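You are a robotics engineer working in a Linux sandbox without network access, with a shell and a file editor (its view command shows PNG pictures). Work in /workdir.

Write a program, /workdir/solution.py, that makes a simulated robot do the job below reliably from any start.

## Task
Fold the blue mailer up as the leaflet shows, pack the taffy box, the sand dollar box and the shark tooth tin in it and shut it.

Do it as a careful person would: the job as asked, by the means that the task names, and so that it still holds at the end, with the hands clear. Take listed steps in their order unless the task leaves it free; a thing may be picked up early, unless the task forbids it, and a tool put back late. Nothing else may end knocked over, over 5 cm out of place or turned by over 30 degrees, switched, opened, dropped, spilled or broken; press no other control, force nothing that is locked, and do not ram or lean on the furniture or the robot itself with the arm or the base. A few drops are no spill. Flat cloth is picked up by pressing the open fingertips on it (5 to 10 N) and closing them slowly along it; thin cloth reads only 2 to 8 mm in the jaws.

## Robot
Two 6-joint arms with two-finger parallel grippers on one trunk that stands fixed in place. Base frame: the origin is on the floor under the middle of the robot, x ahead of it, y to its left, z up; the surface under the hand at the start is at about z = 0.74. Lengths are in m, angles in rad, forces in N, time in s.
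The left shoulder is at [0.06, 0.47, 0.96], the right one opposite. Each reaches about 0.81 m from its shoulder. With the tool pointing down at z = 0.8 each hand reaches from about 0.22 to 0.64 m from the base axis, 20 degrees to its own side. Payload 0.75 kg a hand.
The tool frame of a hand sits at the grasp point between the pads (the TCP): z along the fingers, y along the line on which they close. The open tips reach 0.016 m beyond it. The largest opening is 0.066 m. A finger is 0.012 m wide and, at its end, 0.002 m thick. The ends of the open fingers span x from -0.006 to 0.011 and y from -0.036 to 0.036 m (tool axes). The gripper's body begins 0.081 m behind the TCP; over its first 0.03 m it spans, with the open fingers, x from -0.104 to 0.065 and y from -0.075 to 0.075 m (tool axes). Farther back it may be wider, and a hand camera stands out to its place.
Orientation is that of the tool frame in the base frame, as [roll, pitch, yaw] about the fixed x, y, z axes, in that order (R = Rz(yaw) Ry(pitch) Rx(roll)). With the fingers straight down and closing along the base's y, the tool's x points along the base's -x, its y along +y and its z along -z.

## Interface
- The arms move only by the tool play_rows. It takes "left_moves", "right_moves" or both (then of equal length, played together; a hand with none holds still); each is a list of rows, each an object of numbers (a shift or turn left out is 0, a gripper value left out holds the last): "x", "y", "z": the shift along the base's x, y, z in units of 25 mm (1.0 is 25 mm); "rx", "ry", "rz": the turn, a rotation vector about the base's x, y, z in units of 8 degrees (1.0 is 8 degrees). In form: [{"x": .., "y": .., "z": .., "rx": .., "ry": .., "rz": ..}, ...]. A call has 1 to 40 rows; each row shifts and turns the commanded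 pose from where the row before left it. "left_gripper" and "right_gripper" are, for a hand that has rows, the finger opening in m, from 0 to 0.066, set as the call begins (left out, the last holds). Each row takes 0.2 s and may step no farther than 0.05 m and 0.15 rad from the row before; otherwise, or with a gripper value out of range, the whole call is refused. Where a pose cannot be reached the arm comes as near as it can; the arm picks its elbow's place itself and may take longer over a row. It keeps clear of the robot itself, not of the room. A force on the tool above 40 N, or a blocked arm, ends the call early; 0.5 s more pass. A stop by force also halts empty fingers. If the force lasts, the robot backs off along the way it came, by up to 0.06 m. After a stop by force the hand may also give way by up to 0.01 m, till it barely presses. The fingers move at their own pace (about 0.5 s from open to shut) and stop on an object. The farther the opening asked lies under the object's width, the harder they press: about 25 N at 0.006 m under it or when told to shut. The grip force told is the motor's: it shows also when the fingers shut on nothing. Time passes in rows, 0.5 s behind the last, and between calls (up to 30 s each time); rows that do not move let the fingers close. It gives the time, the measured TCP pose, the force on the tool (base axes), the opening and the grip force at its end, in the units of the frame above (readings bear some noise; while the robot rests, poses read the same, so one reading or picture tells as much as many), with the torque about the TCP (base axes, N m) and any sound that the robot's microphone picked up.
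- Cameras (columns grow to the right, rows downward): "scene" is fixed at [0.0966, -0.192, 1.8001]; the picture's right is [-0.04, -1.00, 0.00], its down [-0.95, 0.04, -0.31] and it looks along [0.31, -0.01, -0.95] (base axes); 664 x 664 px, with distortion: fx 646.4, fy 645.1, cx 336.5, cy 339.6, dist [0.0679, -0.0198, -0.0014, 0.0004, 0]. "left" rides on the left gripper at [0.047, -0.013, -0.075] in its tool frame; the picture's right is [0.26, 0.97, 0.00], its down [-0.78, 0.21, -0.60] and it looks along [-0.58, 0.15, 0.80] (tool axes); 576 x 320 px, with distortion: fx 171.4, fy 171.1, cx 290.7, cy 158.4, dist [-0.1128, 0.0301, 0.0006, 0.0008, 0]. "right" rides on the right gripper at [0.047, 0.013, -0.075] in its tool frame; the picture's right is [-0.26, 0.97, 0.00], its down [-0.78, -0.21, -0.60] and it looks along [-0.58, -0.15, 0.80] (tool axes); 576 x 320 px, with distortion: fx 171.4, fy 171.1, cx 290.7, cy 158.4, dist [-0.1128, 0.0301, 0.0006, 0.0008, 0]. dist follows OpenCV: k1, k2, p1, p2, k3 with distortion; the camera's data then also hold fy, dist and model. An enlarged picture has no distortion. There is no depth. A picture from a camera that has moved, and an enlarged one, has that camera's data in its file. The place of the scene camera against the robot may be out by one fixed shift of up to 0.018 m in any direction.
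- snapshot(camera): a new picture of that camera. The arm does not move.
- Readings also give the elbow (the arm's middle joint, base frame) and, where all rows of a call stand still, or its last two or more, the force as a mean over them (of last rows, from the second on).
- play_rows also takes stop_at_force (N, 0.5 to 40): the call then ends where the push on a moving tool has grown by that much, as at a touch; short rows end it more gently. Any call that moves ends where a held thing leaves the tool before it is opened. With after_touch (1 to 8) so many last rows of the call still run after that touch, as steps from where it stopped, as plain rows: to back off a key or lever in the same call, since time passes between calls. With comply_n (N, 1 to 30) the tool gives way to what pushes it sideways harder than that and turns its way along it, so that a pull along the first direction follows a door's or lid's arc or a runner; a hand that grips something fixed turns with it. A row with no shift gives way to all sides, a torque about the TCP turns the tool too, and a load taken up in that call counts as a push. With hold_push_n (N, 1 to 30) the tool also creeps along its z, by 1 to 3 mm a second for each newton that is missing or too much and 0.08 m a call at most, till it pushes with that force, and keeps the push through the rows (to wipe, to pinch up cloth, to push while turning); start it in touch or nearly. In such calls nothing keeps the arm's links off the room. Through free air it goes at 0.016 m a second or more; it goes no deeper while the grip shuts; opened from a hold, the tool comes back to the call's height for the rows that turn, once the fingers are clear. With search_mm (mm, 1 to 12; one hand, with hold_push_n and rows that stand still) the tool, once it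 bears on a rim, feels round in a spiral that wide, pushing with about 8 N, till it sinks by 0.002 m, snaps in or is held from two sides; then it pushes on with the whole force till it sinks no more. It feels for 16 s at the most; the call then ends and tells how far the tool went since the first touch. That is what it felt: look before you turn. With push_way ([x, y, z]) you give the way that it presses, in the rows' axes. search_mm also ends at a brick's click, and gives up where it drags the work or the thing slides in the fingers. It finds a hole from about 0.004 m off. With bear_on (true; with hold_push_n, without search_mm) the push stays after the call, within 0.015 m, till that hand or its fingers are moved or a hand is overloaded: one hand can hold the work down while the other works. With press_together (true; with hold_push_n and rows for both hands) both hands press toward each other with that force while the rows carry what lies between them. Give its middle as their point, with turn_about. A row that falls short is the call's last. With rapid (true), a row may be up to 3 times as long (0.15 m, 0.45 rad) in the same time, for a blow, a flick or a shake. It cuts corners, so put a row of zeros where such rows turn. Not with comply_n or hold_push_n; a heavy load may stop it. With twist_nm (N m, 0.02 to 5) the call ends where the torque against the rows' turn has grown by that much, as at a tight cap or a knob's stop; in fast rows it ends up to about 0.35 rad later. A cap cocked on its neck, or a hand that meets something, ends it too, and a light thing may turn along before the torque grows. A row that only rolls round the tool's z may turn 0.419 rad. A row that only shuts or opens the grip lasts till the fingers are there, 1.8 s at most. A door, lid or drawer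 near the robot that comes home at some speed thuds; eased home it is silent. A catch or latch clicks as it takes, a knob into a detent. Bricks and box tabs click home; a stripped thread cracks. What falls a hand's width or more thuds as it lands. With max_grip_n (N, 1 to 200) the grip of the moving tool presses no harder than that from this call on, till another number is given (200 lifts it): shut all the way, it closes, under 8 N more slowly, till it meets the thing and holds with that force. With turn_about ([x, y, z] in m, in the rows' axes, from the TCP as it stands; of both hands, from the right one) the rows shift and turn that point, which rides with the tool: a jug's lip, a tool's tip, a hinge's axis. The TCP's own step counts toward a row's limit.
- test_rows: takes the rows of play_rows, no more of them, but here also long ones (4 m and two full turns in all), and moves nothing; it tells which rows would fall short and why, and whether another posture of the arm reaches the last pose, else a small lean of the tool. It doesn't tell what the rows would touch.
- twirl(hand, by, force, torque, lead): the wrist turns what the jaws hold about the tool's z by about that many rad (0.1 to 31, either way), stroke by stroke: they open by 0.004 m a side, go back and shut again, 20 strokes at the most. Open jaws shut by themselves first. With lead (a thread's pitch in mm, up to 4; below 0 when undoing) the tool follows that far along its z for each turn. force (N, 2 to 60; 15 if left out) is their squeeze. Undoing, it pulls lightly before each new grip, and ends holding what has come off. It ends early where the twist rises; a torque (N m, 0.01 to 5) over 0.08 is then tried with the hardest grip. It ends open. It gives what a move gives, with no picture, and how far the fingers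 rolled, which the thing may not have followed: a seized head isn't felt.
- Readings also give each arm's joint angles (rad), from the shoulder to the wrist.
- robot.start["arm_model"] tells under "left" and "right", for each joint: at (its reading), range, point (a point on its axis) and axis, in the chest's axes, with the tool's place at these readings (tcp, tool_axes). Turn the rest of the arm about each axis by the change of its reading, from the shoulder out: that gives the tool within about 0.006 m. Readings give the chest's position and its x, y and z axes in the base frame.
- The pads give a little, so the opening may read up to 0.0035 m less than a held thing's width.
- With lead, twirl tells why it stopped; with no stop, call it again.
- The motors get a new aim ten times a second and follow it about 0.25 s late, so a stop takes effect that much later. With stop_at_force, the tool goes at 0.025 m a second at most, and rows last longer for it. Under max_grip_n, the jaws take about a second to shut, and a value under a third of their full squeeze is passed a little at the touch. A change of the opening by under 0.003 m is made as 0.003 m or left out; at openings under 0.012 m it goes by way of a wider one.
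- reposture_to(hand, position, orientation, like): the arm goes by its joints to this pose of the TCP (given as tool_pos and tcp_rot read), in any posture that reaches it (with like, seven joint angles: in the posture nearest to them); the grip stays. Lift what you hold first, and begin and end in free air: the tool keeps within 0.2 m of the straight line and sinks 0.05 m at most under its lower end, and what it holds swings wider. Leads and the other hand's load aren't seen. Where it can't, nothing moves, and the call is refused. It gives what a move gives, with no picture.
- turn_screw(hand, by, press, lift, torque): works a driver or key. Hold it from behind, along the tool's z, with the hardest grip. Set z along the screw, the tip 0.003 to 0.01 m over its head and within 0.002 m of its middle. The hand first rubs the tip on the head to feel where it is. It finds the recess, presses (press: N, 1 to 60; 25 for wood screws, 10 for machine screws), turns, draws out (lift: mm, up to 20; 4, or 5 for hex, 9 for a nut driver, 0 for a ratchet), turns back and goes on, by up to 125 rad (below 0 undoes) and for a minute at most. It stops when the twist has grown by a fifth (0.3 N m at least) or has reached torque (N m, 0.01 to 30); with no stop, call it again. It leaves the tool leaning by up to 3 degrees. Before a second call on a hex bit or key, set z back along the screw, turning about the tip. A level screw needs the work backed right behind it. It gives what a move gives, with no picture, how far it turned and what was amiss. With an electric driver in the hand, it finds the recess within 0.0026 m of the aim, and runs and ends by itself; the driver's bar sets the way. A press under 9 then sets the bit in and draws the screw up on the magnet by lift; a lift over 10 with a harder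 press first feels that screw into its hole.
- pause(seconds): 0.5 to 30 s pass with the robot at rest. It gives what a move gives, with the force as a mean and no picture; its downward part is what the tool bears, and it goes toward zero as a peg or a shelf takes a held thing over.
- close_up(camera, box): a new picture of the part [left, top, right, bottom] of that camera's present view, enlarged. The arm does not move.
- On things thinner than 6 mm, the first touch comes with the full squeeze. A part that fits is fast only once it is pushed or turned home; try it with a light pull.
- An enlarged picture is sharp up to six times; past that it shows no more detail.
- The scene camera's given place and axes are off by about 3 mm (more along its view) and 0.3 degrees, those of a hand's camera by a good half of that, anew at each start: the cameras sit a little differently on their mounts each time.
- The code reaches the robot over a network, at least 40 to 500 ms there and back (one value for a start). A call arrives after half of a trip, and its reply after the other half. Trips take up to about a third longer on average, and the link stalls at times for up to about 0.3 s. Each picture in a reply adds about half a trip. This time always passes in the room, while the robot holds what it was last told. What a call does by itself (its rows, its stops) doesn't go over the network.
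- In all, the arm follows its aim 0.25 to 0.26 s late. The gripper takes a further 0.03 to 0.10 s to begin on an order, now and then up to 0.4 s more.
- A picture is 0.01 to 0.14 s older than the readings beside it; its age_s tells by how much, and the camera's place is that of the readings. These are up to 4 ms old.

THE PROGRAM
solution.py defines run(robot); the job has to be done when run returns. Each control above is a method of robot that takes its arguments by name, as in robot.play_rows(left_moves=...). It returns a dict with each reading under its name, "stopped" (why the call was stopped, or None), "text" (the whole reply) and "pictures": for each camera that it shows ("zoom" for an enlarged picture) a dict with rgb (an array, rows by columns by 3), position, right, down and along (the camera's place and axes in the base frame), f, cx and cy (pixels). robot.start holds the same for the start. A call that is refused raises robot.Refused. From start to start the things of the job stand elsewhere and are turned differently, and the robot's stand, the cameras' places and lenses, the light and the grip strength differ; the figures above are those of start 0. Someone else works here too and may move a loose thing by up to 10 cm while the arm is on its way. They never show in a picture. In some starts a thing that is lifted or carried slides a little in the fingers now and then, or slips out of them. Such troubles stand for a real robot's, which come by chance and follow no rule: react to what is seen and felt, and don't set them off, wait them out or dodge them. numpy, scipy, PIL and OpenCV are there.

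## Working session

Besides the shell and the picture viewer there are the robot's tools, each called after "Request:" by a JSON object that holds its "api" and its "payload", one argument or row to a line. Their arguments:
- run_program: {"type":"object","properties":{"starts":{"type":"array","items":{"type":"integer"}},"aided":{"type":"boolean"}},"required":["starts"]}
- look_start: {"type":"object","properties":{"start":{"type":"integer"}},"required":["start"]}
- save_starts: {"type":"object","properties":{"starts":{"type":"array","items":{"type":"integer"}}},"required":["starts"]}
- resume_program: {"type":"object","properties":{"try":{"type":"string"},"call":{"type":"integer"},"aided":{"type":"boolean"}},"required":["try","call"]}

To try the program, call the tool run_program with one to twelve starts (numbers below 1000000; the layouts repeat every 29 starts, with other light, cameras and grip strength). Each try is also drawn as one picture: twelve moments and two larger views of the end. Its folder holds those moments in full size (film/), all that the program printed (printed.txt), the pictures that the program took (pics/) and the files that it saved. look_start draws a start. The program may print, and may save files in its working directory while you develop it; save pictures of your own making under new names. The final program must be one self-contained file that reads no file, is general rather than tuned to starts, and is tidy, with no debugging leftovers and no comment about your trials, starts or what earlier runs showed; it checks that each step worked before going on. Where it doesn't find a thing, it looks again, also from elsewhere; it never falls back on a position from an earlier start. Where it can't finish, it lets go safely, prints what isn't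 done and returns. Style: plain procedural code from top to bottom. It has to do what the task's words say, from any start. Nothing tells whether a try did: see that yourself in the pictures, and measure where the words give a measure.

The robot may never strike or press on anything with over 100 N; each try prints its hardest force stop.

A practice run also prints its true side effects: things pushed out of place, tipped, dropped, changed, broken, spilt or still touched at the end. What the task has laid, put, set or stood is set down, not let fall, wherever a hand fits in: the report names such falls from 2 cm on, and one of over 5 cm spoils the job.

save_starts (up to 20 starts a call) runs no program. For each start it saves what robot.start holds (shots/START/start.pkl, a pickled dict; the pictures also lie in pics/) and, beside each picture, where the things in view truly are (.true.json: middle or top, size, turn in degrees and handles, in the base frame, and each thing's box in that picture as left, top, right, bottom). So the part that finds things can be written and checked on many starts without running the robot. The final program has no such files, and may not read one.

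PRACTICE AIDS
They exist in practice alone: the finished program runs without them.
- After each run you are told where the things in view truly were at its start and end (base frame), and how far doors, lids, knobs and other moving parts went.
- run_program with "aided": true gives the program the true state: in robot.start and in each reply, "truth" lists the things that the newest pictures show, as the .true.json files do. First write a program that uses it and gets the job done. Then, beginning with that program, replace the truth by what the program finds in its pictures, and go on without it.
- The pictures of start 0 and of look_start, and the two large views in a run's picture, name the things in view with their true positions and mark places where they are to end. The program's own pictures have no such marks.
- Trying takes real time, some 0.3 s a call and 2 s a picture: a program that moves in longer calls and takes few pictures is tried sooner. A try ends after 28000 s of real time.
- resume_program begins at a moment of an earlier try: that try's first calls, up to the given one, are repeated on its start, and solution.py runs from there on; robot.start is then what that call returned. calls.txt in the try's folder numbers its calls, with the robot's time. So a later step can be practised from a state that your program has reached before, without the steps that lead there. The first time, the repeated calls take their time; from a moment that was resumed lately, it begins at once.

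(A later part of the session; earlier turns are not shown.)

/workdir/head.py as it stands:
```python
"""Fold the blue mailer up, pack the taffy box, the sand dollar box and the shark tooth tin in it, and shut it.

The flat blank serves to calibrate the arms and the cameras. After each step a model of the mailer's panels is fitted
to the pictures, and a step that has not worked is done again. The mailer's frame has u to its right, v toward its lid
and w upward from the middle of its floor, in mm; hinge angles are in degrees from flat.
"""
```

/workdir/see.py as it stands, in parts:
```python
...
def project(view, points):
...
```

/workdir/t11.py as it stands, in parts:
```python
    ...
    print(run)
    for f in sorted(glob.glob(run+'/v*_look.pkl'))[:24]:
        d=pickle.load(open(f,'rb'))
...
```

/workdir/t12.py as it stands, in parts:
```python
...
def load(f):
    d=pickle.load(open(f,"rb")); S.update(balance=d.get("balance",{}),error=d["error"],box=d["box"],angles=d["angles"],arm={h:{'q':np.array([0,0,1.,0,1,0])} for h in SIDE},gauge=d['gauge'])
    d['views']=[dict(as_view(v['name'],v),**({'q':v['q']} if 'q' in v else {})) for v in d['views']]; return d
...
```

```bash
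cd /workdir; cat see.py find.py; ls runs/066_start3008 | head -80; cat runs/066_start3008/log.txt | head -60
```

```text
def mount(hand):
    """Nominal place and axes of a hand's camera in its tool frame."""
    s = SIDE[hand]
    axes = np.array([[0.2560 * s, 0.9667, 0], [-0.7762, 0.2055 * s, -0.5960], [-0.5761, 0.1528 * s, 0.8030]]).T
    return np.array([0.047, -0.0128 * s, -0.0758]), Rotation.from_matrix(axes).as_matrix()


def ramp(values, low, high):
    return np.clip((values - low) / (high - low), 0, 1)


def as_view(name, picture):
    """A picture with its camera's data and its maps of blue against the warm tone of the wood."""
    view = dict(picture, name=name, axes=np.array([picture["right"], picture["down"], picture["along"]]).T)
    red, _, blue = np.moveaxis(picture["rgb"] * np.float32(S["balance"].get(name, 1)), 2, 0)
    view["contrast"], view["tone"] = blue - red, (blue - red) / (blue + red + 30)
    view["card"] = ramp(view["tone"], 0.14, 0.24) - ramp(view["tone"], -0.06, -0.14)
    if name in SIDE:
        place, axes = mount(name)
        R = Rotation.from_matrix(view["axes"] @ axes.T).as_matrix()
        view["q"] = inverse(name, view["position"] - R @ place, R, near=S["arm"][name]["q"])
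    return view


def hand_view(hand):
    return as_view(hand, S["robot"].snapshot(camera=hand)["pictures"][hand])


def scene_view(centre, width):
    """An enlarged picture of the scene camera, about that wide at that place."""
    scene = S["scene"]
    size = np.array(scene["rgb"].shape[1::-1])
    half = min(size.min() / 2 - 1, width / 2 * scene["f"] / np.linalg.norm(centre - scene["position"]))
    middle = np.clip(project(scene, centre), half, size - half)
    box = [int(k) for k in np.r_[middle - half, middle + half]]
    return as_view("scene", S["robot"].close_up(camera="scene", box=box)["pictures"]["zoom"])


def corrected(view, error=None):
    """The view with its camera where the calibration puts it."""
    name = view["name"]
    e = S["error"][name] if error is None else error
    if name == "scene":
        return dict(view, position=view["position"] + e[:3], axes=rot(e[3:]) @ view["axes"])
    p, R = true_pose(name, view["q"], e)
    place, axes = mount(name)
    return dict(view, position=p + R @ (place + e[12:15]), axes=R @ rot(e[15:]) @ axes)


def project(view, points):
    d = (points - view["position"]) @ view["axes"]
    z = np.maximum(d[..., 2], 0.35 * np.hypot(d[..., 0], d[..., 1]) + 1e-6)
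    x, y = d[..., 0] / z, d[..., 1] / z
    k1, k2, p1, p2 = view.get("dist", np.zeros(4))[:4]
    r2 = x * x + y * y
    k = 1 + k1 * r2 + k2 * r2 * r2
    x, y = x * k + 2 * p1 * x * y + p2 * (r2 + 2 * x * x), y * k + p1 * (r2 + 2 * y * y) + 2 * p2 * x * y
    return np.stack([view["f"] * x + view["cx"], view.get("fy", view["f"]) * y + view["cy"]], -1)


def lookup(image, pixels):
    return map_coordinates(image, [pixels[..., 1], pixels[..., 0]], order=1)


def grid(*ranges):
    return np.stack(np.meshgrid(*ranges, indexing="ij"), -1).reshape(-1, len(ranges))


def around(middle, reach, step):
    return middle + step * np.arange(-round(reach / step), round(reach / step) + 1)


def best_place(views, marks, places, yaws):
    """Score, place and yaw at which a thing's marks (a map's name, points on the thing, weights) are all seen best."""
    best = (-np.inf,)
    places = np.c_[places, np.full(len(places), TABLE)]
    for yaw in yaws:
        spots = [(key, places[:, None] + points @ about("z", yaw).T, weights) for key, points, weights in marks]
        seen = np.array([np.min([(lookup(view[key], project(view, points)) * weights).mean(1)
                                 for key, points, weights in spots], 0) for view in views])
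        score = (seen * np.abs(seen)).sum(0)
        top = (score > score.max() - 0.01) & (np.abs(places - places[score.argmax()]).max(1) < 0.03)
        best = max(best, (score.max(), places[top].mean(0), yaw), key=lambda found: found[0])
    return best


def square(centre, reach, step):
    return grid(around(centre[0], reach, step), around(centre[1], reach, step))


def draw_blank():
    """The mailer's panels: the panel each hangs on, the way out from its crease, that crease, its outline (mm)."""
    both = lambda half: half + [(-u, v) for u, v in half]
    panels = {"floor": (None, (0, 1), 0, both([(88.3, -51.5), (88.3, 51.5)])),
              "front": ("floor", (0, -1), 51.5, both([(84.8, -109.5), (84.8, -51.5)])),
              "back": ("floor", (0, 1), 51.5, both([(84.8, 51.5), (84.8, 109.5)])),
              "lid": ("back", (0, 1), 109.5, both([(77, 109.5), (77, 209.1)])),
              "tuck": ("lid", (0, 1), 209.1, both([(72.3, 209.1), (72.3, 239), (70.5, 246.5), (65.7, 254),
                                                   (58, 258.8), (50, 260.3)]))}
    ear = np.array([(84.8, 54.7), (128, 54.7), (131.8, 58.8), (131.8, 91.2), (107, 105.8), (84.8, 107.3)])
    wing = [(77, 112), (92.5, 116.5), (101.5, 123), (109, 131), (119.5, 145), (125.6, 154.5), (125.6, 185), (77, 202.8)]
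    for side in SIDE:
        for name, parent, outline in (
                ("front ear", "front", ear * (1, -1)), ("back ear", "back", ear), ("wing", "lid", wing),
                ("outer wall", "floor", [(88.3, -53), (88.3, 53), (146.3, 53), (146.3, -53)]),
                ("wall top", side + " outer wall", [(146.3, -49.3), (146.3, 49.3), (153.1, 49), (153.1, -49)]),
                ("inner wall", side + " wall top", [(153.1, -49), (153.1, 49), (208.8, 45.5), (208.8, -45.5)])):
            panels[side + " " + name] = (parent, (-SIDE[side], 0), outline[0][0], np.array(outline) * (-SIDE[side], 1))
    return {name: (parent, np.array([*out, 0.0]), crease / 1000, ConvexHull(np.array(outline) / 1000))
            for name, (parent, out, crease, outline) in panels.items()}


PANELS = draw_blank()


def within(hull, points):
    return (points[:, :2] @ hull.equations[:, :2].T + hull.equations[:, 2]).max(1) <= 0


def sample_blank():
    """Points along the panels' edges (panel, point, way out, is a crease) and over their faces (panel, point)."""
    edges, faces = [], []
    spots = grid(around(0, 0.21, 0.01), around(0.075, 0.19, 0.01), [0])
    for k, (_, _, _, hull) in enumerate(PANELS.values()):
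        faces += [(k, spot) for spot in spots[within(hull, spots)]]
        for (a, b), line in zip(hull.points[hull.simplices], hull.equations):
            count = int(np.linalg.norm(b - a) / 0.006)
            edges += [(k, np.r_[a + (b - a) * (i + 0.5) / count, 0], np.r_[line[:2], 0]) for i in range(count)]
    panel, point, out = map(np.array, zip(*edges))
    crease = np.any([within(hull, point + 0.0005 * out) for *_, hull in PANELS.values()], 0)
    return (panel, point, out, crease), tuple(map(np.array, zip(*faces)))


EDGES, FACES = sample_blank()


def panel_poses(box, angles):
    """Axes and origin of every panel's middle plane."""
    poses = {None: (box[1], box[0] + 0.0015 * UP)}
    for name, (parent, out, crease, _) in PANELS.items():
        R, origin = poses[parent]
        Q = R @ rot(np.radians(angles.get(name, 0)) * np.array([out[1], -out[0], 0]))
        poses[name] = Q, origin + (R - Q) @ out * crease
    return tuple(map(np.array, zip(*list(poses.values())[1:])))


def turned(poses, panel, vectors):
    return np.einsum("nij,nj->ni", poses[0][panel], vectors)


def placed(poses, panel, points):
    return turned(poses, panel, points) + poses[1][panel]


def covered(poses, eye, rays, names=PANELS):
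    """Which rays from the eye meet one of these panels."""
    hit = np.zeros(len(rays), bool)
    for R, origin, (name, (*_, hull)) in zip(*poses, PANELS.items()):
        if name in names:
            start, way = (eye - origin) @ R, rays @ R
            far = -start[2] / (way[:, 2] + 1e-12)
            hit |= (far > 0) & within(hull, start + far[:, None] * way)
    return hit


def match_outline(view, poses, reach):
    """Pair the model's outline against the table with the edges seen within reach (m) of it."""
    panel, point, out, crease = EDGES
    spot, outward, normal = placed(poses, panel, point), turned(poses, panel, out), poses[0][panel][:, :, 2]
    ray = spot - view["position"]
    aside = np.cross(np.cross(outward, normal), ray)
    aside *= (np.sign((aside * outward).sum(1)) / (np.linalg.norm(aside, axis=1) + 1e-12))[:, None]
    skin = 0.0015 * np.where(crease[:, None], aside, -np.sign((ray * normal).sum(1))[:, None] * normal)
    free = ~covered(poses, view["position"], ray + 0.004 * aside)
    panel, spot, aside, along = panel[free], (spot + skin)[free], aside[free], np.cross(outward, normal)[free]
    pixel = project(view, spot)
    across = (project(view, spot + 0.001 * along) - pixel)[:, ::-1] * (1, -1)
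    across /= np.linalg.norm(across, axis=1, keepdims=True) + 1e-12
    per_mm = ((project(view, spot + 0.001 * aside) - pixel) * across).sum(1)
    across, per_mm = across * np.sign(per_mm)[:, None], np.abs(per_mm) + 1e-3
    steps = around(0, 4 + min(45, np.max(per_mm, initial=0) * reach * 1000 + 1), 0.5)
    line = pixel[:, None] + steps[:, None] * across[:, None]
    contrast, card = lookup(view["contrast"], line), lookup(view["card"], line)
    drop = contrast[:, 4:-8] - contrast[:, 8:-4]
    near = np.abs(steps[6:-6]) <= per_mm[:, None] * reach * 1000 + 0.5
    good = (card[:, :-12] > 0.5) & (card[:, 12:] < -0.5) & near & (drop > 10)
    good[:, 1:-1] &= (drop[:, 1:-1] >= drop[:, :-2]) & (drop[:, 1:-1] > drop[:, 2:])
    good[:, [0, -1]] = False
    seen = good.any(1)
    k = (drop * good).argmax(1)[seen]
    a, b, c = (drop[seen, k + i] for i in (-1, 0, 1))
    offset = steps[6:-6][k] + 0.25 * (a - c) / (a - 2 * b + c)
    panel, across = panel[seen], across[seen]
    point = np.einsum("nji,nj->ni", poses[0][panel], spot[seen] - poses[1][panel])
    return panel, point, pixel[seen] + offset[:, None] * across, across / (0.5 * per_mm[seen, None] + 0.4)


def settle(model, spread, reaches):
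    """Adjust a model (numbers -> views and panel poses) till its outline lies on the edges seen."""
    def misses(x):
        views, poses = model(x * spread)
        return np.concatenate([((project(view, placed(poses, panel, point)) - pixel) * scale).sum(1)
                               for view, (panel, point, pixel, scale) in zip(views, matches)])

    x = np.zeros(len(spread))
    for reach in reaches:
        views, poses = model(x * spread)
        matches = [match_outline(view, poses, reach) for view in views]
        miss = misses(x)
        slope = np.array([misses(x + d) - miss for d in 0.01 * np.eye(len(x))]) * 100
        weighted = 0.25 * slope / (1 + (miss / (reach * 300)) ** 2)
        step = -np.linalg.solve(weighted @ slope.T + np.eye(len(x)), weighted @ miss + x)
        x = x + step
    return x * spread, np.abs(miss + step @ slope), matches


def shifted(box, x):
    return box[0] + (x[0], x[1], 0), about("z", x[2]) @ box[1]


def yaw_of(R):
    return np.degrees(np.arctan2(R[1, 0], R[0, 0]))


def search_mailer(views, angles, centre, reach, yaws):
    """The pose near centre at which the mailer, with its hinges at these angles, lies on most blue."""
    points = placed(panel_poses((np.zeros(3), np.eye(3)), angles), *FACES)[::3]
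    for step in (0.025, 0.008):
        _, centre, yaw = best_place(views, [("card", points, 1)], square(centre, reach, step), yaws)
        reach, yaws = step, around(yaw, 12, 4)
    return centre, about("z", yaw)


def calibrate(views, reaches):
    """Find the arms' and the cameras' errors, and the blank's pose, from views of the flat blank."""
    arm = np.r_[np.radians([0.5, 0.7, 0.7, 3, 3, 3]), [0.001] * 3, [0.0035] * 3, [0.002] * 3, [0.0035] * 3]
    spread = np.r_[arm, arm, [0.01] * 3, [0.005] * 3, 0.05, 0.05, 20]
    errors = lambda x: {"left": x[:18], "right": x[18:36], "scene": x[36:42]}
    model = lambda x: ([corrected(view, errors(x)[view["name"]]) for view in views],
                       panel_poses(shifted(S["box"], x[42:]), {}))
    x, miss, matches = settle(model, spread, reaches)
    S["error"], S["box"] = errors(x), shifted(S["box"], x[42:])
    return miss, matches


def blue_under(views, poses, flap, others):
    """How much blue, less wood, the panels of a flap cover in the views where the other panels don't."""
    panel, point = (part[np.isin(np.array(list(PANELS))[FACES[0]], flap)] for part in FACES)
    spots, normals = placed(poses, panel, point), poses[0][panel][:, :, 2]
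    total = -3 * (spots[:, 2] < TABLE - 0.008).sum()
    for view in views:
        rays = spots - view["position"]
        facing = np.abs((rays * normals).sum(1)) / np.linalg.norm(rays, axis=1)
        free = ~covered(poses, view["position"], rays, others)
        total += (lookup(view["card"], project(view, spots)) * facing)[free].sum()
    return total


def scan_hinge(views, box, angles, name, expected):
    """The hinge's angle at which its flap accounts best for the blue that the other panels leave over."""
    flap = [name]
    for other, (parent, *_) in PANELS.items():
        flap += [other] * (parent in flap)
    doubt = 0.08 + 16 * sum(PANELS[part][3].volume for part in flap)
    score = lambda angle: blue_under(views, panel_poses(box, dict(angles, **{name: angle})), flap,
                                     set(PANELS) - set(flap)) - doubt * abs(angle - expected)
    return max(expected + 6 * np.arange(round((-36 - expected) / 6), round((126 - expected) / 6)), key=score)


def fit_mailer(views, box, expected, changed, loose):
    """Fit the mailer to the views: its pose, its hinges' angles, the share of it on wood, and the blue it covers."""
    angles, free = dict(expected), list(dict.fromkeys(changed + loose))
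    bent = lambda x: dict(angles, **{name: angles[name] + d for name, d in zip(free, x[3:])})
    for _ in range(4):
        angles.update({name: expected[name] for name in loose if name not in changed})
        for name in changed * min(2, len(changed)):
            angles[name] = scan_hinge(views, box, angles, name, expected[name])
        x, _, _ = settle(lambda x: (views, panel_poses(shifted(box, x), bent(x))),
                         np.r_[0.015, 0.015, 8, [8] * len(free)], (0.02, 0.015, 0.01, 0.006, 0.004, 0.003, 0.003))
        box, angles = shifted(box, x), bent(x)
        if np.hypot(x[0], x[1]) < 0.003 and abs(x[2]) < 1:
            break
    poses, names = panel_poses(box, angles), list(PANELS)
    card = np.concatenate([lookup(view["card"], project(view, placed(poses, *FACES))) for view in views])
    return box, angles, (1 + (card < -0.5).sum()) / (1 + (np.abs(card) > 0.5).sum()), \
        sum(blue_under(views, poses, [name], names[:k]) for k, name in enumerate(names))


def loose_hinges():
    """The creased hinges that nothing holds in place yet."""
    standing = [side for side in SIDE if S["angles"].get(side + " inner wall", 0) > 70]
    parts = " front ear", " back ear", " outer wall", " wall top", " inner wall"
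    held = [side + part for side in standing for part in parts]
    return [name for name in S["angles"] if name not in held + ["front", "back"] * bool(standing)]


def look(expected=None):
    """Measure the mailer's pose and its hinges; those that are expected to have changed are sought widely."""
    wait(0.5)
    pictures = [hand_view(hand) for hand in SIDE] + [scene_view(S["box"][0] + S["box"][1] @ (0, 0.05, 0.05), 0.55)]
    keep('look', pictures, expected=expected)  #dev
    views, loose = [corrected(view) for view in pictures], loose_hinges()
    box, angles, changed = S["box"], dict(S["angles"], **(expected or {})), list(expected or {})
    S["box"], S["angles"], misfit, blue = fit_mailer(views, box, angles, changed, loose)
    fits = [misfit, blue]  #dev
    if misfit > 0.04:
        moved = search_mailer(views, angles, box[0], 0.15, around(yaw_of(box[1]), 60, 15))
        moved = fit_mailer(views, moved, angles, changed, loose)
        fits += moved[2:]  #dev
        if moved[2] < misfit and moved[3] > blue + 15:
            S["box"], S["angles"] = moved[:2]
    report(box, fits, changed, loose)  #dev
    return pictures


TAFFY, SAND, TIN = "taffy box", "sand dollar box", "shark tooth tin"
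ITEMS = {TAFFY: np.array([0.110, 0.045]), SAND: np.array([0.052, 0.052]), TIN: np.array([0.053, 0.053])}
THICK = 0.016
REGION = grid(around(0.47, 0.32, 0.008), around(0, 0.6, 0.008))
SURFACE = np.c_[REGION, np.full(len(REGION), TABLE)]


def white_balance(views):
    """The gains that take a camera's colour cast out, so that the blank has its usual blue in these views."""
    red, blue = np.hstack([[lookup(view["rgb"][..., k], project(view, SURFACE)) + 1.0 for k in (0, 2)] for view in views])
    card = blue - red > max(10, 0.6 * np.percentile(blue - red, 99.5))
    gain = np.sqrt(np.median(blue[card] / red[card]) / 2) if card.sum() > 100 else 1
    return gain, 1, 1 / gain


def coloured(view):
    """The corrected view with maps of the items' colours, which are judged against that of the wood."""
    view = corrected(view)
    colour = np.log(cv2.GaussianBlur(view["rgb"], (0, 0), 0.7).astype(np.float32) + 5)
    pixels = project(view, SURFACE)
    pixels = pixels[lookup(view["tone"], pixels) < -0.13].astype(int)
    wood = np.median(colour[pixels[:, 1], pixels[:, 0]], 0) if len(pixels) > 20 else np.log([185, 155, 110])
    red, light, blue = np.moveaxis(colour - wood, 2, 0)
    glare = ramp(colour, np.log(245), np.log(256))
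    red, blue = red - light + 0.15 * glare[..., 0], blue - light + 0.15 * glare[..., 2]
    view["yellow"] = ramp(0.3 * np.minimum(light, 0) - blue, 0.08, 0.2) * ramp(red, -0.16, -0.1)
    view["pink"] = ramp(blue, 0.2, 0.32) * ramp(red, -0.1, -0.03) * ramp(light, -0.9, -0.6)
    view["cream"] = ramp(colour[..., 1] - min(wood[1], np.log(195)), 0.1, 0.25) * ramp(blue, 0.06, 0.14)
    view["slate"] = ramp(blue, 0.15, 0.28) * ramp(red, -0.08, -0.16) * ramp(light, 0.3, 0.1)
    view["solid"] = np.maximum(view["yellow"], ramp(blue, 0.1, 0.3))
    view["wood"] = (1 - view["yellow"]) * ramp(blue, 0.2, 0.12) * ramp(red, -0.12, -0.07)
    return view


def bare_table(views):
    """Map over the region of where the views show the hue of the wood around the flat blank, unlike the ground's."""
    rim = placed(panel_poses(S["box"], {}), EDGES[0], EDGES[1] + 0.02 * EDGES[2])
    votes, voters = np.zeros(len(REGION)), 0.2
    for view in views:
        red, green, _ = np.moveaxis(cv2.GaussianBlur(view["rgb"], (0, 0), 1.5) + 5.0, 2, 0)
        hue, warm = np.log(red / green), 1.0 * (view["card"] < -0.9) * (red < 255)
        beside, pixels = project(view, rim), project(view, SURFACE)
        wood = lookup(hue, beside)[lookup(warm, beside) > 0.9]
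        if len(wood) > 20:
            votes = votes + lookup(warm, pixels) * ramp(np.abs(lookup(hue, pixels) - np.median(wood)), 0.06, 0.035)
            voters = voters + lookup(warm, pixels)
    bare = ramp(votes / voters, 0.3, 0.6)
    for name, (place, _) in S["items"].items():
        bare[np.linalg.norm(SURFACE - place, axis=1) < ITEMS[name].max() / 2 + 0.025] = 1
    return bare.reshape(len(np.unique(REGION[:, 0])), -1)


def ring(radius, height, corners=False):
    angles = np.radians(np.arange(0, 360, 15))
    points = np.c_[np.cos(angles), np.sin(angles)]
    if corners:
        points /= np.abs(points).max(1, keepdims=True)
    return np.c_[points * radius, np.full(len(points), height)]


def item_marks(name, base=0):
    """The marks of an item's top."""
    marks = [({TAFFY: "pink", SAND: "cream", TIN: "yellow"}[name], ring(0.014, base + THICK), 1)]
    return marks + [("slate", ring(0.0255, base + THICK), 1.3)] * (name == SAND)


def find_item(name, views, places):
    """Place and yaw of an item that lies on the table at one of these places, or None."""
    half, corners = ITEMS[name] / 2, name != TIN
    for _ in range(3):
        marks = item_marks(name) + [("wood", ring(np.linalg.norm(half) + 0.01, THICK / 2), 1.1)]
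        score, place, _ = best_place(views, marks, places, [0])
        if score < 0.3:
            return None
        places = places[np.linalg.norm(places - place[:2], axis=1) > 0.04]
        yaws = {TAFFY: range(0, 180, 10), SAND: range(0, 90, 10), TIN: [0]}[name]
        for reach, step, margin in ((half[0] - 0.01, 0.004, 0.005), (0.004, 0.001, 0.002)):
            points = np.concatenate([ring(half + side * margin, height, corners)
                                     for side in (-1, 1) for height in (0, THICK)])
            marks = [("pink" if name == TAFFY else "solid", points, np.repeat([2, -2], len(points) // 2))]
            score, place, yaw = best_place(views, marks, square(place, reach, step), yaws)
            yaws = around(yaw, 8 * corners, 2)
        if score > 0.1:
            return place, yaw
    return None
calls.txt
ck_118_156.8_0.384.pkl
ck_134_182.8_0.384.pkl
ck_150_211.0_0.384.pkl
ck_190_260.2_0.376.pkl
ck_221_314.4_0.364.pkl
ck_266_393.2_0.385.pkl
ck_318_487.9_0.382.pkl
ck_352_550.6_0.385.pkl
ck_406_631.4_0.383.pkl
ck_460_711.6_0.382.pkl
ck_489_764.3_0.383.pkl
ck_509_800.4_0.383.pkl
ck_529_836.3_0.383.pkl
ck_551_878.8_0.381.pkl
ck_573_921.1_0.381.pkl
ck_595_962.2_0.381.pkl
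ck_642_1054.9_0.382.pkl
ck_72_97.0_0.384.pkl
film
film.png
log.txt
pics
printed.txt
solution.py
v01_cal.pkl
v02_shar.pkl
v03_look.pkl
v04_shar.pkl
v05_shar.pkl
v06_sand.pkl
v07_sand.pkl
v08_taff.pkl
v09_taff.pkl
v10_look.pkl
v11_look.pkl
v12_look.pkl
v13_look.pkl
v14_look.pkl
v15_look.pkl
v16_look.pkl
v17_look.pkl
v18_look.pkl
v19_look.pkl
v20_look.pkl
v21_look.pkl
v22_look.pkl
v23_look.pkl
v24_look.pkl
v25_look.pkl
v26_look.pkl
v27_look.pkl
v28_look.pkl
v29_look.pkl
v30_look.pkl
v31_look.pkl
v32_look.pkl
v33_look.pkl
v34_look.pkl
v35_look.pkl
v36_look.pkl
v37_look.pkl
v38_look.pkl
v39_look.pkl
v40_look.pkl
v41_look.pkl
v42_look.pkl
v43_look.pkl
v44_taff.pkl
v45_look.pkl
v46_look.pkl
v47_sand.pkl
v48_look.pkl
v49_look.pkl
v50_shar.pkl
v51_look.pkl
v52_look.pkl
v53_look.pkl
v54_look.pkl
v55_look.pkl
STEP finding the things
cal box(0 0 y0) 0.25 0.013 [46, 61, 67, 75, 76]
  taffy box err [-1.  3.] y3
  sand dollar box err [ 0. -1.] y0
  shark tooth tin err [-2. -3.] y0
CKPT finding the things 72 t=97
STEP setting the shark tooth tin aside
  shark tooth tin seen [-2. -2.  0.] err [-0. -0.] y0
   gripped r tip [329 154   5] d [ 1  0 -1] F [0 1 5] w52 box(0 0 y0)  
  STOP call 80 stopped in row 3 (right hand): the held thing left the tool; the commanded pose is now the measured one
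UPSET setting the shark tooth tin aside stopped in row 3 (right hand): the held thing left the tool; the commanded pose is now the measured one
STEP setting the shark tooth tin aside
  LOOK 3  err(0.0 -0.1 y0.1) moved 0 mis 0.00915 1.63e+03 
  shark tooth tin seen [-2. -3.  0.] err [-0.  0.] y0
   gripped r tip [346 181   5] d [ 1 -1 -1] F [ 2 -5  3] w52 box(0 -0 y0)  
  shark tooth tin seen [1. 1. 0.] err [0. 0.] y0
CKPT setting the shark tooth tin aside 118 t=157
STEP setting the sand dollar box aside
  sand dollar box seen [0. 0. 0.] err [ 0. -1.] y0
   gripped r tip [222 223   4] d [ 1 -1 -2] F [ 1 -1  3] w51 box(0 0 y0)  
  sand dollar box seen [0. 1. 0.] err [0. 0.] y0
CKPT setting the sand dollar box aside 134 t=183
STEP setting the taffy box aside
  taffy box seen [1. 3. 0.] err [-1.  0.] y1
   gripped l tip [-280  144    3] d [ 0 -2 -3] F [1 4 4] w44 box(-0 -0 y0)  
  taffy box seen [-3. -1.  0.] err [-0.  1.] y1
CKPT setting the taffy box aside 150 t=211
STEP laying the blank out
  LOOK 10  err(-0.0 -0.1 y0.1) moved 0 mis 0.00754 1.65e+03 
  to turn 103 [121.  -8.   0.]
   slid l tip [-116    2    7] d [2 6 2] F [-3 -1  3] w0 box(-0 -7 y-9)  
   slid r tip [105  82   6] d [4 0 1] F [  2 -18  15] w0 box(-0 -7 y-9)  
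  LOOK 11  err(-0.6 0.4 y-0.1) moved 9 mis 0.00311 977 
  to turn 61 [ 38. -65.   0.]
   slid l tip [-59 151   7] d [2 4 2] F [10  1  5] w0 box(-0 6 y-6)  
   slid r tip [104 -75   5] d [0 1 1] F [ -9 -13  13] w0 box(-0 6 y-6)  
  LOOK 12  err(-0.0 0.4 y0.2) moved 4 mis 0.005 986 
  to turn 16 [ 30. -74.   0.]
   slid l tip [  6 100   6] d [8 4 1] F [-3 11 15] w0 box(-5 10 y-9)  
   slid r tip [  4 -89   6] d [ 5 -7  1] F [1 0 2] w0 box(-5 10 y-9)  
  LOOK 13  err(0.6 -0.1 y0.0) moved 11 mis 0.00292 1.09e+03 
  to turn 5 [ 8. -7.  0.]
CKPT laying the blank out 190 t=260
STEP folding the front wall
  to turn 5 [ 8. -7.  0.]
  LOOK 14  err(0.5 -0.2 y0.0) moved 0 mis 0.00376 1.08e+03 
   hold l tip [-21  32   4] d [1 0 1] F [ 2 -2 24] w0 box(1 -0 y0)  
  LOOK 15  err(0.5 0.4 y0.1) moved 1 mis 0.00634 845 
   edge r tip [ -23 -110    1] d [-1  0  1] F [ -4 -13   6] w66 box(0 0 y0)  
   pried r tip [ -22 -102   30] d [ 0 -2 -4] F [ -2 -16  -5] w66 box(1 1 y0)  F=30
   let go r tip [ -23 -123   25] d [-1  0  0] F [ 8  9 -6] w66 box(1 1 y0)  F=12
   under r tip [-22 -98   4] d [0 3 0] F [-3 -4  4] w36 box(1 1 y0)  
   over r tip [-21 -15  29] d [ 1 -4 -2] F [ -8 -17  20] w35 box(1 2 y0)  F=146 lFE=-21 rFE=-21
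   held r tip [-21 -13  26] d [ 1 -2 -5] F [-3 -9 11] w35 box(1 2 y0)  F=150 lFE=-40 rFE=-40
   back r tip [-22 -94  75] d [0 1 0] F [ 7  7 -7] w36 box(1 2 y0)  F=89 lFE=-19 rFE=-19
  LOOK 16  err(0.5 -0.1 y0.1) moved 2 mis 0.00287 1.32e+03 F=87(-2) lFE=-19(+1) rFE=-17(+2)
CKPT folding the front wall 221 t=314
STEP folding the back wall
  to turn 5 [ 8. -9.  0.]
  LOOK 17  err(0.5 0.2 y0.1) moved 0 mis 0.00373 1.25e+03 
```

```bash
cd /workdir; cat > t31.py <<'E'
import pickle,glob,sys,numpy as np
d=sys.argv[1]
for f in sorted(glob.glob(d+'/v*.pkl'))[:12]:
    p=pickle.load(open(f,'rb')); T=p['truth']
    print(f.split('/')[-1],p['n'],[(k[:6],np.round(t['centre'],3).tolist(),t.get('yaw'),t['n']) for k,t in T.items() if not k.startswith('blue mailer ')])
E
python3 t31.py runs/066_start3008; sed -n 70,125p runs/066_start3008/calls.txt | cut -c1-160
```

```text
v01_cal.pkl 71 [('blue m', [0.264, -0.031, 0.741], -103.0, 71), ('taffy ', [0.466, 0.21, 0.748], 27.0, 71), ('sand d', [0.434, -0.297, 0.748], 170.0, 71), ('shark ', [0.341, -0.385, 0.748], 59.0, 71), ('leafle', [0.639, -0.382, 0.873], -75.0, 71)]
v02_shar.pkl 75 [('blue m', [0.264, -0.031, 0.741], -103.0, 75), ('taffy ', [0.466, 0.21, 0.748], 27.0, 75), ('sand d', [0.434, -0.297, 0.748], 170.0, 75), ('shark ', [0.341, -0.385, 0.748], 59.0, 75), ('leafle', [0.639, -0.382, 0.873], -75.0, 75)]
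v03_look.pkl 89 [('blue m', [0.264, -0.031, 0.741], -103.0, 89), ('taffy ', [0.466, 0.21, 0.748], 27.0, 89), ('sand d', [0.434, -0.297, 0.748], 170.0, 89), ('shark ', [0.365, -0.407, 0.748], 48.0, 89), ('leafle', [0.639, -0.382, 0.873], -75.0, 82)]
v04_shar.pkl 105 [('blue m', [0.264, -0.031, 0.741], -103.0, 105), ('taffy ', [0.466, 0.21, 0.748], 27.0, 105), ('sand d', [0.434, -0.297, 0.748], 170.0, 105), ('shark ', [0.365, -0.407, 0.748], 48.0, 105), ('leafle', [0.639, -0.382, 0.873], -75.0, 105)]
v05_shar.pkl 116 [('blue m', [0.264, -0.031, 0.741], -103.0, 116), ('taffy ', [0.466, 0.21, 0.748], 27.0, 116), ('sand d', [0.434, -0.297, 0.748], 170.0, 116), ('shark ', [0.386, -0.43, 0.748], 33.0, 116), ('leafle', [0.639, -0.382, 0.873], -75.0, 116)]
v06_sand.pkl 121 [('blue m', [0.264, -0.031, 0.741], -103.0, 121), ('taffy ', [0.466, 0.21, 0.748], 27.0, 121), ('sand d', [0.434, -0.297, 0.748], 170.0, 121), ('shark ', [0.386, -0.43, 0.748], 33.0, 121), ('leafle', [0.639, -0.382, 0.873], -75.0, 121)]
v07_sand.pkl 132 [('blue m', [0.264, -0.031, 0.741], -103.0, 132), ('taffy ', [0.466, 0.21, 0.748], 27.0, 132), ('sand d', [0.273, -0.43, 0.748], -180.0, 132), ('shark ', [0.386, -0.43, 0.748], 33.0, 132), ('leafle', [0.639, -0.382, 0.873], -75.0, 125)]
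v08_taff.pkl 137 [('blue m', [0.264, -0.031, 0.741], -103.0, 137), ('taffy ', [0.466, 0.21, 0.748], 27.0, 137), ('sand d', [0.273, -0.43, 0.748], -180.0, 137), ('shark ', [0.386, -0.43, 0.748], 33.0, 137), ('leafle', [0.639, -0.382, 0.873], -75.0, 125)]
v09_taff.pkl 148 [('blue m', [0.264, -0.031, 0.741], -103.0, 148), ('taffy ', [0.357, 0.457, 0.748], -179.0, 148), ('sand d', [0.273, -0.43, 0.748], -180.0, 148), ('shark ', [0.386, -0.43, 0.748], 33.0, 148), ('leafle', [0.639, -0.382, 0.873], -75.0, 148)]
v10_look.pkl 155 [('blue m', [0.264, -0.031, 0.741], -103.0, 155), ('taffy ', [0.357, 0.457, 0.748], -179.0, 155), ('sand d', [0.273, -0.43, 0.748], -180.0, 155), ('shark ', [0.386, -0.43, 0.748], 33.0, 155), ('leafle', [0.639, -0.382, 0.873], -75.0, 148)]
v11_look.pkl 167 [('blue m', [0.347, 0.026, 0.742], -61.0, 167), ('taffy ', [0.357, 0.457, 0.748], -179.0, 167), ('sand d', [0.273, -0.43, 0.748], -180.0, 167), ('shark ', [0.386, -0.43, 0.748], 33.0, 167), ('leafle', [0.639, -0.382, 0.873], -75.0, 148)]
v12_look.pkl 177 [('blue m', [0.355, 0.035, 0.742], -16.0, 177), ('taffy ', [0.357, 0.457, 0.748], -179.0, 177), ('sand d', [0.273, -0.43, 0.748], -180.0, 177), ('shark ', [0.386, -0.43, 0.748], 33.0, 177), ('leafle', [0.639, -0.382, 0.873], -75.0, 148)]
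70 88.8 s snapshot
71 91.5 s play_rows
72 97.0 s pause
73 101.0 s play_rows
74 102.1 s pause
75 102.3 s snapshot
76 103.5 s play_rows
77 104.7 s play_rows
78 107.4 s play_rows
79 108.7 s play_rows
80 111.5 s play_rows
81 112.6 s play_rows
82 114.1 s play_rows
83 118.0 s play_rows
84 118.9 s reposture_to
85 119.8 s reposture_to
86 120.9 s pause
87 121.1 s snapshot
88 121.3 s snapshot
89 121.6 s close_up
90 124.2 s play_rows
91 125.4 s pause
92 125.5 s snapshot
93 125.8 s snapshot
94 127.5 s play_rows
95 128.7 s pause
96 128.8 s snapshot
97 129.1 s snapshot
98 130.8 s play_rows
99 132.0 s pause
100 132.2 s snapshot
101 132.4 s snapshot
102 132.6 s close_up
103 136.6 s play_rows
104 137.7 s pause
105 137.9 s snapshot
106 139.1 s play_rows
107 140.3 s play_rows
108 143.2 s play_rows
109 144.6 s play_rows
110 145.9 s play_rows
111 146.8 s play_rows
112 148.1 s play_rows
113 149.1 s play_rows
114 150.4 s play_rows
115 151.5 s pause
116 151.7 s snapshot
117 155.6 s play_rows
118 156.8 s pause
119 161.5 s play_rows
120 162.7 s pause
121 162.8 s snapshot
122 164.0 s play_rows
123 165.3 s play_rows
124 168.2 s play_rows
125 169.4 s play_rows
```

```bash
cd /workdir; cat > t31.py <<'E'
import pickle,glob,sys,numpy as np
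d=sys.argv[1]; last=None
for f in sorted(glob.glob(d+'/v*.pkl')+glob.glob(d+'/ck*.pkl'),key=lambda f:pickle.load(open(f,'rb'))['n']):
    p=pickle.load(open(f,'rb')); T=p.get('truth',p.get('T'))
    for k,t in T.items():
        if k.startswith('leaf'): print(f.split('/')[-1],p['n'],np.round(t['centre'],3).tolist(),t.get('yaw'),t['n'], t['size'] if last is None else ''); last=1
E
python3 t31.py runs/066_start3008
```

```text
v01_cal.pkl 71 [0.639, -0.382, 0.873] -75.0 71 [0.42, 0.193, 0.265]
ck_72_97.0_0.384.pkl 72 [0.639, -0.382, 0.873] -75.0 72 
v02_shar.pkl 75 [0.639, -0.382, 0.873] -75.0 75 
v03_look.pkl 89 [0.639, -0.382, 0.873] -75.0 82 
v04_shar.pkl 105 [0.639, -0.382, 0.873] -75.0 105 
v05_shar.pkl 116 [0.639, -0.382, 0.873] -75.0 116 
ck_118_156.8_0.384.pkl 118 [0.639, -0.382, 0.873] -75.0 116 
v06_sand.pkl 121 [0.639, -0.382, 0.873] -75.0 121 
v07_sand.pkl 132 [0.639, -0.382, 0.873] -75.0 125 
ck_134_182.8_0.384.pkl 134 [0.639, -0.382, 0.873] -75.0 125 
v08_taff.pkl 137 [0.639, -0.382, 0.873] -75.0 125 
v09_taff.pkl 148 [0.639, -0.382, 0.873] -75.0 148 
ck_150_211.0_0.384.pkl 150 [0.639, -0.382, 0.873] -75.0 148 
v10_look.pkl 155 [0.639, -0.382, 0.873] -75.0 148 
v11_look.pkl 167 [0.639, -0.382, 0.873] -75.0 148 
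v12_look.pkl 177 [0.639, -0.382, 0.873] -75.0 148 
v13_look.pkl 189 [0.639, -0.382, 0.873] -75.0 148 
ck_190_260.2_0.376.pkl 190 [0.639, -0.382, 0.873] -75.0 148 
v14_look.pkl 195 [0.639, -0.382, 0.873] -75.0 148 
v15_look.pkl 202 [0.639, -0.382, 0.873] -75.0 148 
v16_look.pkl 220 [0.639, -0.382, 0.873] -75.0 148 
ck_221_314.4_0.364.pkl 221 [0.639, -0.382, 0.873] -75.0 148 
v17_look.pkl 226 [0.639, -0.382, 0.873] -75.0 148 
v18_look.pkl 234 [0.639, -0.382, 0.873] -75.0 148 
v19_look.pkl 250 [0.639, -0.382, 0.873] -75.0 148 
v20_look.pkl 265 [0.639, -0.382, 0.873] -75.0 265 
ck_266_393.2_0.385.pkl 266 [0.639, -0.382, 0.873] -75.0 266 
v21_look.pkl 272 [0.639, -0.382, 0.873] -75.0 267 
v22_look.pkl 284 [0.639, -0.382, 0.873] -75.0 267 
v23_look.pkl 290 [0.639, -0.382, 0.873] -75.0 267 
v24_look.pkl 296 [0.639, -0.382, 0.873] -75.0 267 
v25_look.pkl 317 [0.639, -0.382, 0.873] -75.0 267 
ck_318_487.9_0.382.pkl 318 [0.639, -0.382, 0.873] -75.0 267 
v26_look.pkl 324 [0.639, -0.382, 0.873] -75.0 267 
v27_look.pkl 330 [0.639, -0.382, 0.873] -75.0 267 
v28_look.pkl 351 [0.639, -0.382, 0.873] -75.0 267 
ck_352_550.6_0.385.pkl 352 [0.639, -0.382, 0.873] -75.0 267 
v29_look.pkl 357 [0.639, -0.382, 0.873] -75.0 267 
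v30_look.pkl 364 [0.639, -0.382, 0.873] -75.0 267 
v31_look.pkl 379 [0.639, -0.382, 0.873] -75.0 267 
v32_look.pkl 405 [0.639, -0.382, 0.873] -75.0 267 
ck_406_631.4_0.383.pkl 406 [0.639, -0.382, 0.873] -75.0 267 
v33_look.pkl 411 [0.639, -0.382, 0.873] -75.0 267 
v34_look.pkl 418 [0.639, -0.382, 0.873] -75.0 267 
v35_look.pkl 433 [0.639, -0.382, 0.873] -75.0 267 
v36_look.pkl 459 [0.639, -0.382, 0.873] -75.0 267 
ck_460_711.6_0.382.pkl 460 [0.639, -0.382, 0.873] -75.0 267 
v37_look.pkl 465 [0.639, -0.382, 0.873] -75.0 267 
v38_look.pkl 473 [0.639, -0.382, 0.873] -75.0 267 
v39_look.pkl 488 [0.639, -0.382, 0.873] -75.0 267 
ck_489_764.3_0.383.pkl 489 [0.639, -0.382, 0.873] -75.0 267 
v40_look.pkl 494 [0.639, -0.382, 0.873] -75.0 267 
v41_look.pkl 508 [0.639, -0.382, 0.873] -75.0 267 
ck_509_800.4_0.383.pkl 509 [0.639, -0.382, 0.873] -75.0 267 
v42_look.pkl 514 [0.639, -0.382, 0.873] -75.0 267 
v43_look.pkl 528 [0.639, -0.382, 0.873] -75.0 267 
ck_529_836.3_0.383.pkl 529 [0.639, -0.382, 0.873] -75.0 267 
v44_taff.pkl 532 [0.665, -0.364, 0.873] -82.0 532 
v45_look.pkl 541 [0.665, -0.364, 0.873] -82.0 536 
v46_look.pkl 550 [0.665, -0.364, 0.873] -82.0 536 
ck_551_878.8_0.381.pkl 551 [0.665, -0.364, 0.873] -82.0 536 
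v47_sand.pkl 554 [0.665, -0.364, 0.873] -82.0 536 
v48_look.pkl 563 [0.665, -0.364, 0.873] -82.0 536 
v49_look.pkl 572 [0.665, -0.364, 0.873] -82.0 536 
ck_573_921.1_0.381.pkl 573 [0.665, -0.364, 0.873] -82.0 536 
v50_shar.pkl 576 [0.665, -0.364, 0.873] -82.0 576 
v51_look.pkl 585 [0.665, -0.364, 0.873] -82.0 580 
v52_look.pkl 594 [0.665, -0.364, 0.873] -82.0 580 
ck_595_962.2_0.381.pkl 595 [0.665, -0.364, 0.873] -82.0 580 
v53_look.pkl 600 [0.665, -0.364, 0.873] -82.0 580 
v54_look.pkl 612 [0.665, -0.364, 0.873] -82.0 580 
v55_look.pkl 626 [0.665, -0.364, 0.873] -82.0 580 
v56_look.pkl 641 [0.665, -0.364, 0.873] -82.0 580 
ck_642_1054.9_0.382.pkl 642 [0.665, -0.364, 0.873] -82.0 580 
v57_look.pkl 647 [0.665, -0.364, 0.873] -82.0 580 
```

```bash
cd /workdir; cat > t32.py <<'E'
import pickle,glob,sys,numpy as np,cv2
from PIL import Image
d=sys.argv[1]; a,b=int(sys.argv[2]),int(sys.argv[3])
src=open('head.py').read()+open('core.py').read()+open('see.py').read()
exec(src)
ims=[]
for f in sorted(glob.glob(d+'/v*_look.pkl')):
    k=int(f.split('/')[-1][1:3])
    if not a<=k<=b: continue
    p=pickle.load(open(f,'rb')); v=p['views'][2]
    xs=np.linspace(0.72,0.42,240); ys=np.linspace(-0.05,-0.35,240)
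    P=np.stack(np.broadcast_arrays(xs[:,None],ys[None],0.76),-1)
    px=project(v,P).astype(np.float32)
    im=cv2.remap(v['rgb'],px[...,0],px[...,1],cv2.INTER_LINEAR).copy()
    cv2.putText(im,'%d n%d'%(k,p['n']),(5,20),0,0.6,(255,0,0),2); ims.append(im)
while len(ims)%6: ims.append(ims[0]*0)
Image.fromarray(np.vstack([np.hstack(ims[i:i+6]) for i in range(0,len(ims),6)])).save('m0.png')
E
python3 t32.py runs/066_start3008 20 43
```

```text
(no output)
```

View /workdir/m0.png

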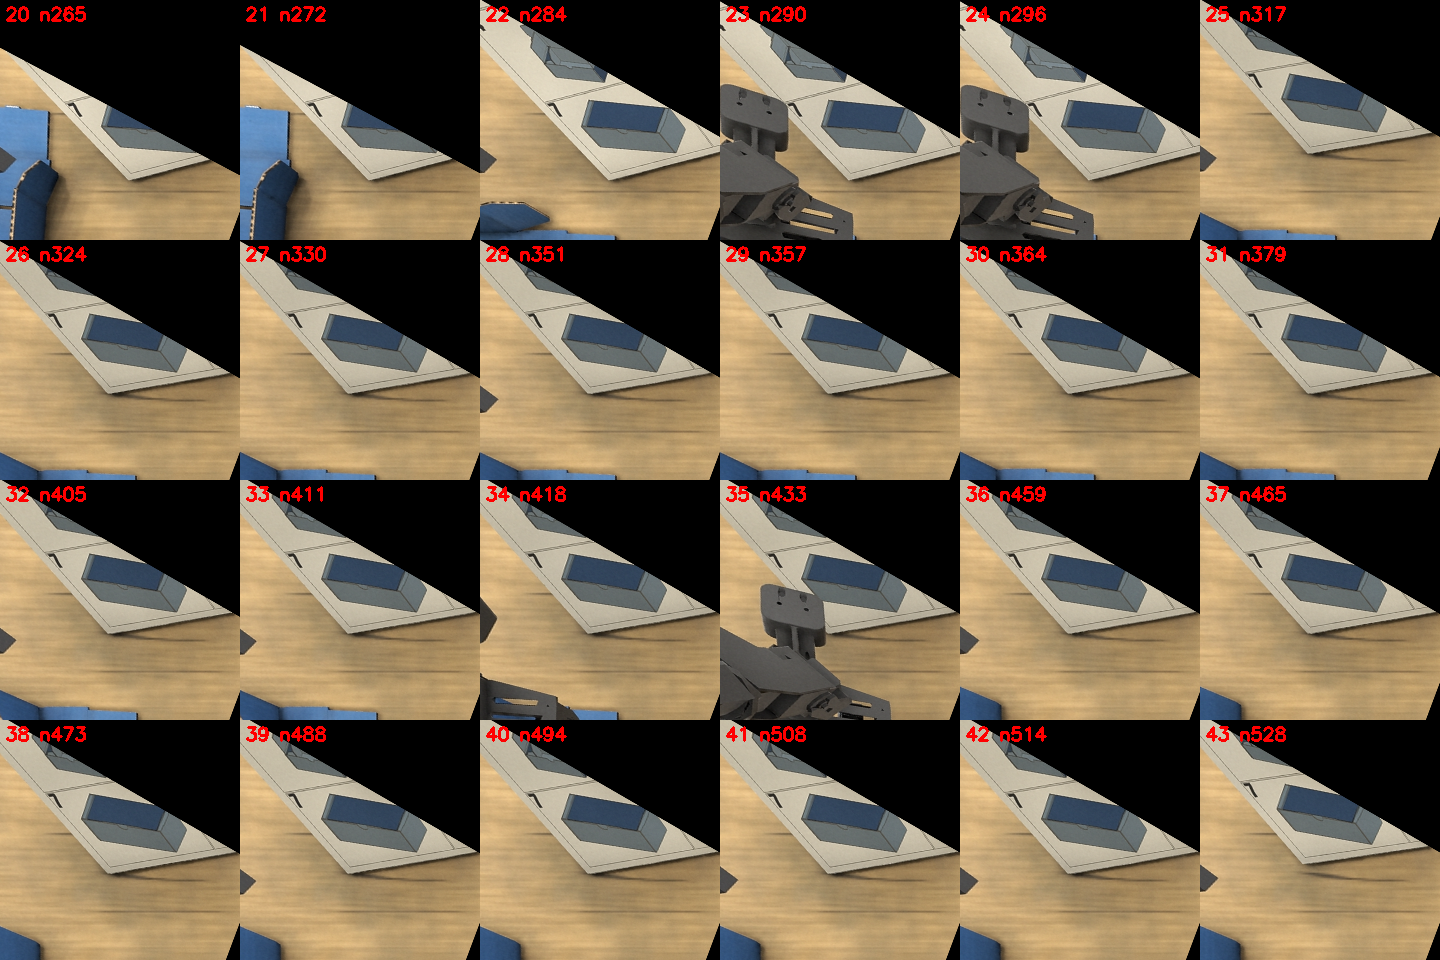

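```bash
cd /workdir; cat dry.py; cat > t33.py <<'E'
import json,glob,numpy as np
for s in range(29):
    fs=glob.glob('shots/%d/**/*scene*.true.json'%s,recursive=True)
    if not fs: print(s,'none'); continue
    T=json.load(open(fs[0])); T=T if isinstance(T,list) else T.get('things',T)
    for t in T:
        if t['name'].startswith('leaf'):
            c=np.array(t['centre']); a=np.radians(t['yaw']); e=np.array([np.cos(a),np.sin(a)]); n=np.array([-e[1],e[0]])
            cs=[c[:2]+i*e*.21+j*n*.0965 for i in(-1,1) for j in(-1,1)]
            cs=sorted(cs,key=lambda p:np.linalg.norm(p-(0.3,0)))[:2]
            print(s,c[:2],t['yaw'],[p.round(3).tolist() for p in cs])
E
python3 t33.py
```

```text
# dry run of solution.py on an ideal robot: reports joint limits, reach, hand-to-hand gaps.  usage: python3 dry.py layout
import sys,os,pickle,glob,json,traceback,numpy as np
os.makedirs('/tmp/dry',exist_ok=True); src=open('/workdir/solution.py').read(); geo=open('/workdir/geo.py').read(); os.chdir('/tmp/dry'); open('log.txt','w').close()
G={'DRY':1}; exec(src,G); H=dict(G); exec(geo,H); S=G['S']; SIDE=G['SIDE']
from scipy.spatial.transform import Rotation
lay=int(sys.argv[1]); start=pickle.load(open(f'/workdir/shots/{lay}/start.pkl','rb')); T={}
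for f in glob.glob(f'/workdir/shots/{lay}/pics/*.true.json'):
    d=json.load(open(f)); d=d if isinstance(d,list) else d.get('things',d)
    for x in d: T[x['name']]=x
STOP=sys.argv[2] if len(sys.argv)>2 else None
class Fake:
    Refused=RuntimeError
    def __init__(s): s.start=start; s.t=0; s.n=0; s.q=None; s.looks=0
    def init(s):
        s.cmd={h:S['arm'][h]['command'] for h in SIDE}; s.q={h:S['arm'][h]['q'].copy() for h in SIDE}; s.base={k:v for k,v in start.items() if k!='pictures'}; s.w={h:.066 for h in SIDE}
    def reply(s):
        r=dict(s.base,stopped=None,text='heard: click' if any(f.name=='seat_tab' for f in traceback.extract_stack()) else '')
        for h,sg in SIDE.items():
            p,R=G['forward'](h,s.q[h]); q=s.q[h].copy(); q[[0,3,5]]*=-sg
            r[h+'_tool_pos']=p; r[h+'_tcp_rot']=Rotation.from_matrix(R).as_euler('xyz'); r[h+'_joint angles']=np.insert(q,2,0); r[h+'_grip_width']=s.w[h]
        return r
    def check(s,bad,hs,free):
        for h in hs:
            q=s.q[h]; p,R=s.cmd[h]; d=np.linalg.norm(p-.2*R[:,2]-G['shoulder'](h))
            for i in range(6):
                if not [-3.05,-1.81,0.035,-3.05,-1.83,-3.05][i]+.1<q[i]<[3.05,1.22,3.10,3.05,2.19,3.05][i]-.1: bad[h[0]+' q%d'%(i+1)]=int(np.degrees(q[i]))
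            if abs(q[4])<.2: bad[h[0]+' q5~0']=int(np.degrees(q[4]))
            if d>.592: bad[h[0]+' reach']=round(d,3)
            w=p-.2*R[:,2]
            if w[0]<.21 and abs(w[1])<.3: bad[h[0]+' wristx']=round(w[0],3)
        P={h:G['true_pose'](h,s.q[h]+G['lag'](h,s.q[h],np.zeros(6))) for h in SIDE}; sh={h:H['placed'](H['hand_shape'](h,s.w[h]),*P[h]) for h in P}
        if np.linalg.norm(P['left'][0]-P['right'][0])<.3:
            g=H['gap'](*sh.values())
            if g[0]*1e3<bad.get('gap',(8,))[0]: bad['gap']=(int(g[0]*1e3),g[1])
        for h in hs:
            X=np.concatenate([x for n,(x,e) in sh[h].items() if n[0]!='f'])
            if X[:,2].min()<.748: bad[h[0]+' low']=int((X[:,2].min()-.74)*1e3)
            if 'box' in S and (free or S['angles']):
                g=H['gap']({k:v for k,v in sh[h].items() if free or k[0]!='f'},s.shape())
                if g[0]*1e3<bad.get(h[0]+' box',(6 if free else 0,))[0]: bad[h[0]+' box']=(int(g[0]*1e3),g[1])
    def shape(s):
        key=(str(S['angles']),S['box'][0].tobytes(),S['box'][1].tobytes())
        if getattr(s,'key',0)!=key: s.key=key; s.sh=H['box_shape']({G['MINE'][k]:v for k,v in S['angles'].items()},S['box'])
        return s.sh
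    def play_rows(s,**k):
        if s.q is None: s.init()
        st=[f for f in traceback.extract_stack() if f.name not in('<module>','play_rows','g','order','move','<lambda>','insist','<listcomp>')]; free=st[-1].name in('glide','rise')
        hs=[h for h in SIDE if h+'_moves' in k]; bad={}; n=len(k[hs[0]+'_moves']); s.t+=.2*n+.9; s.n+=1
        for h in hs:
            s.w[h]=k.get(h+'_gripper',s.w[h])
            if k.get('max_grip_n')==9: s.w[h]=.048
        for i in range(n):
            for h in hs:
                r=k[h+'_moves'][i]; p,R=s.cmd[h]; s.cmd[h]=p+.025*np.array([r.get(a,0) for a in 'xyz']),G['rot'](np.radians(8)*np.array([r.get('r'+a,0) for a in 'xyz']))@R
                s.q[h]=G['inverse'](h,*s.cmd[h],near=s.q[h])
            if i%2==0 or i==n-1: s.check(bad,hs,free and (i>1 or st[-1].name=='glide'))
        for h in hs: s.q[h]=s.q[h]+G['lag'](h,s.q[h],np.zeros(6))
        if bad: print(s.n,' '.join(f.name+':'+str(f.lineno) for f in st[-3:]),bad)
        return s.reply()
    def reposture_to(s,hand,position,orientation,like):
        if s.q is None: s.init()
        s.cmd[hand]=np.array(position),Rotation.from_euler('xyz',orientation).as_matrix(); s.q[hand]=G['inverse'](hand,*s.cmd[hand]); s.t+=3; return s.reply()
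    def pause(s,seconds): s.t+=seconds+.3; return s.reply()
F=Fake()
def look(expected=None): S['angles'].update(expected or {}); F.t+=3; F.looks+=1; return []
def find_all():
    G['withdraw'](); m=T['blue mailer']; S['box']=np.array([*m['centre'][:2],.74]),G['about']('z',m['yaw']); S['gauge']=0
    D={'taffy box':(.5,.25),'sand dollar box':(.5,-.3),'shark tooth tin':(.4,-.33)}
    for n in G['ITEMS']: t=T.get(n,{'centre':D[n]}); S['items'][n]=np.array([*t['centre'][:2],.74]),t.get('yaw',0)
    S['were']={n:S['items'][n][0] for n in G['ITEMS']}; S['views']=[dict(S['scene'],wood=np.ones((664,664)),position=np.array([.4,0,2.5]),axes=np.diag([1.,-1,-1]))]; return True
ins=G['insist']
def insist(what,*a):
    if STOP and STOP in what: raise SystemExit
    print('--',what,'t=%.0f'%F.t); ins(what,*a)
pp=G['parking_place']
def parking_place(*a): p=pp(*a); print('   park',a,p[0].round(3)); return p
G.update(seen_inside=lambda *a:True,look=look,find_all=find_all,look_closely=lambda *a:True,give=lambda *a:np.zeros(6),insist=insist,parking_place=parking_place)
G['run'](F); print('dry: calls',F.n,'looks',F.looks,'time %.0f'%F.t)
```

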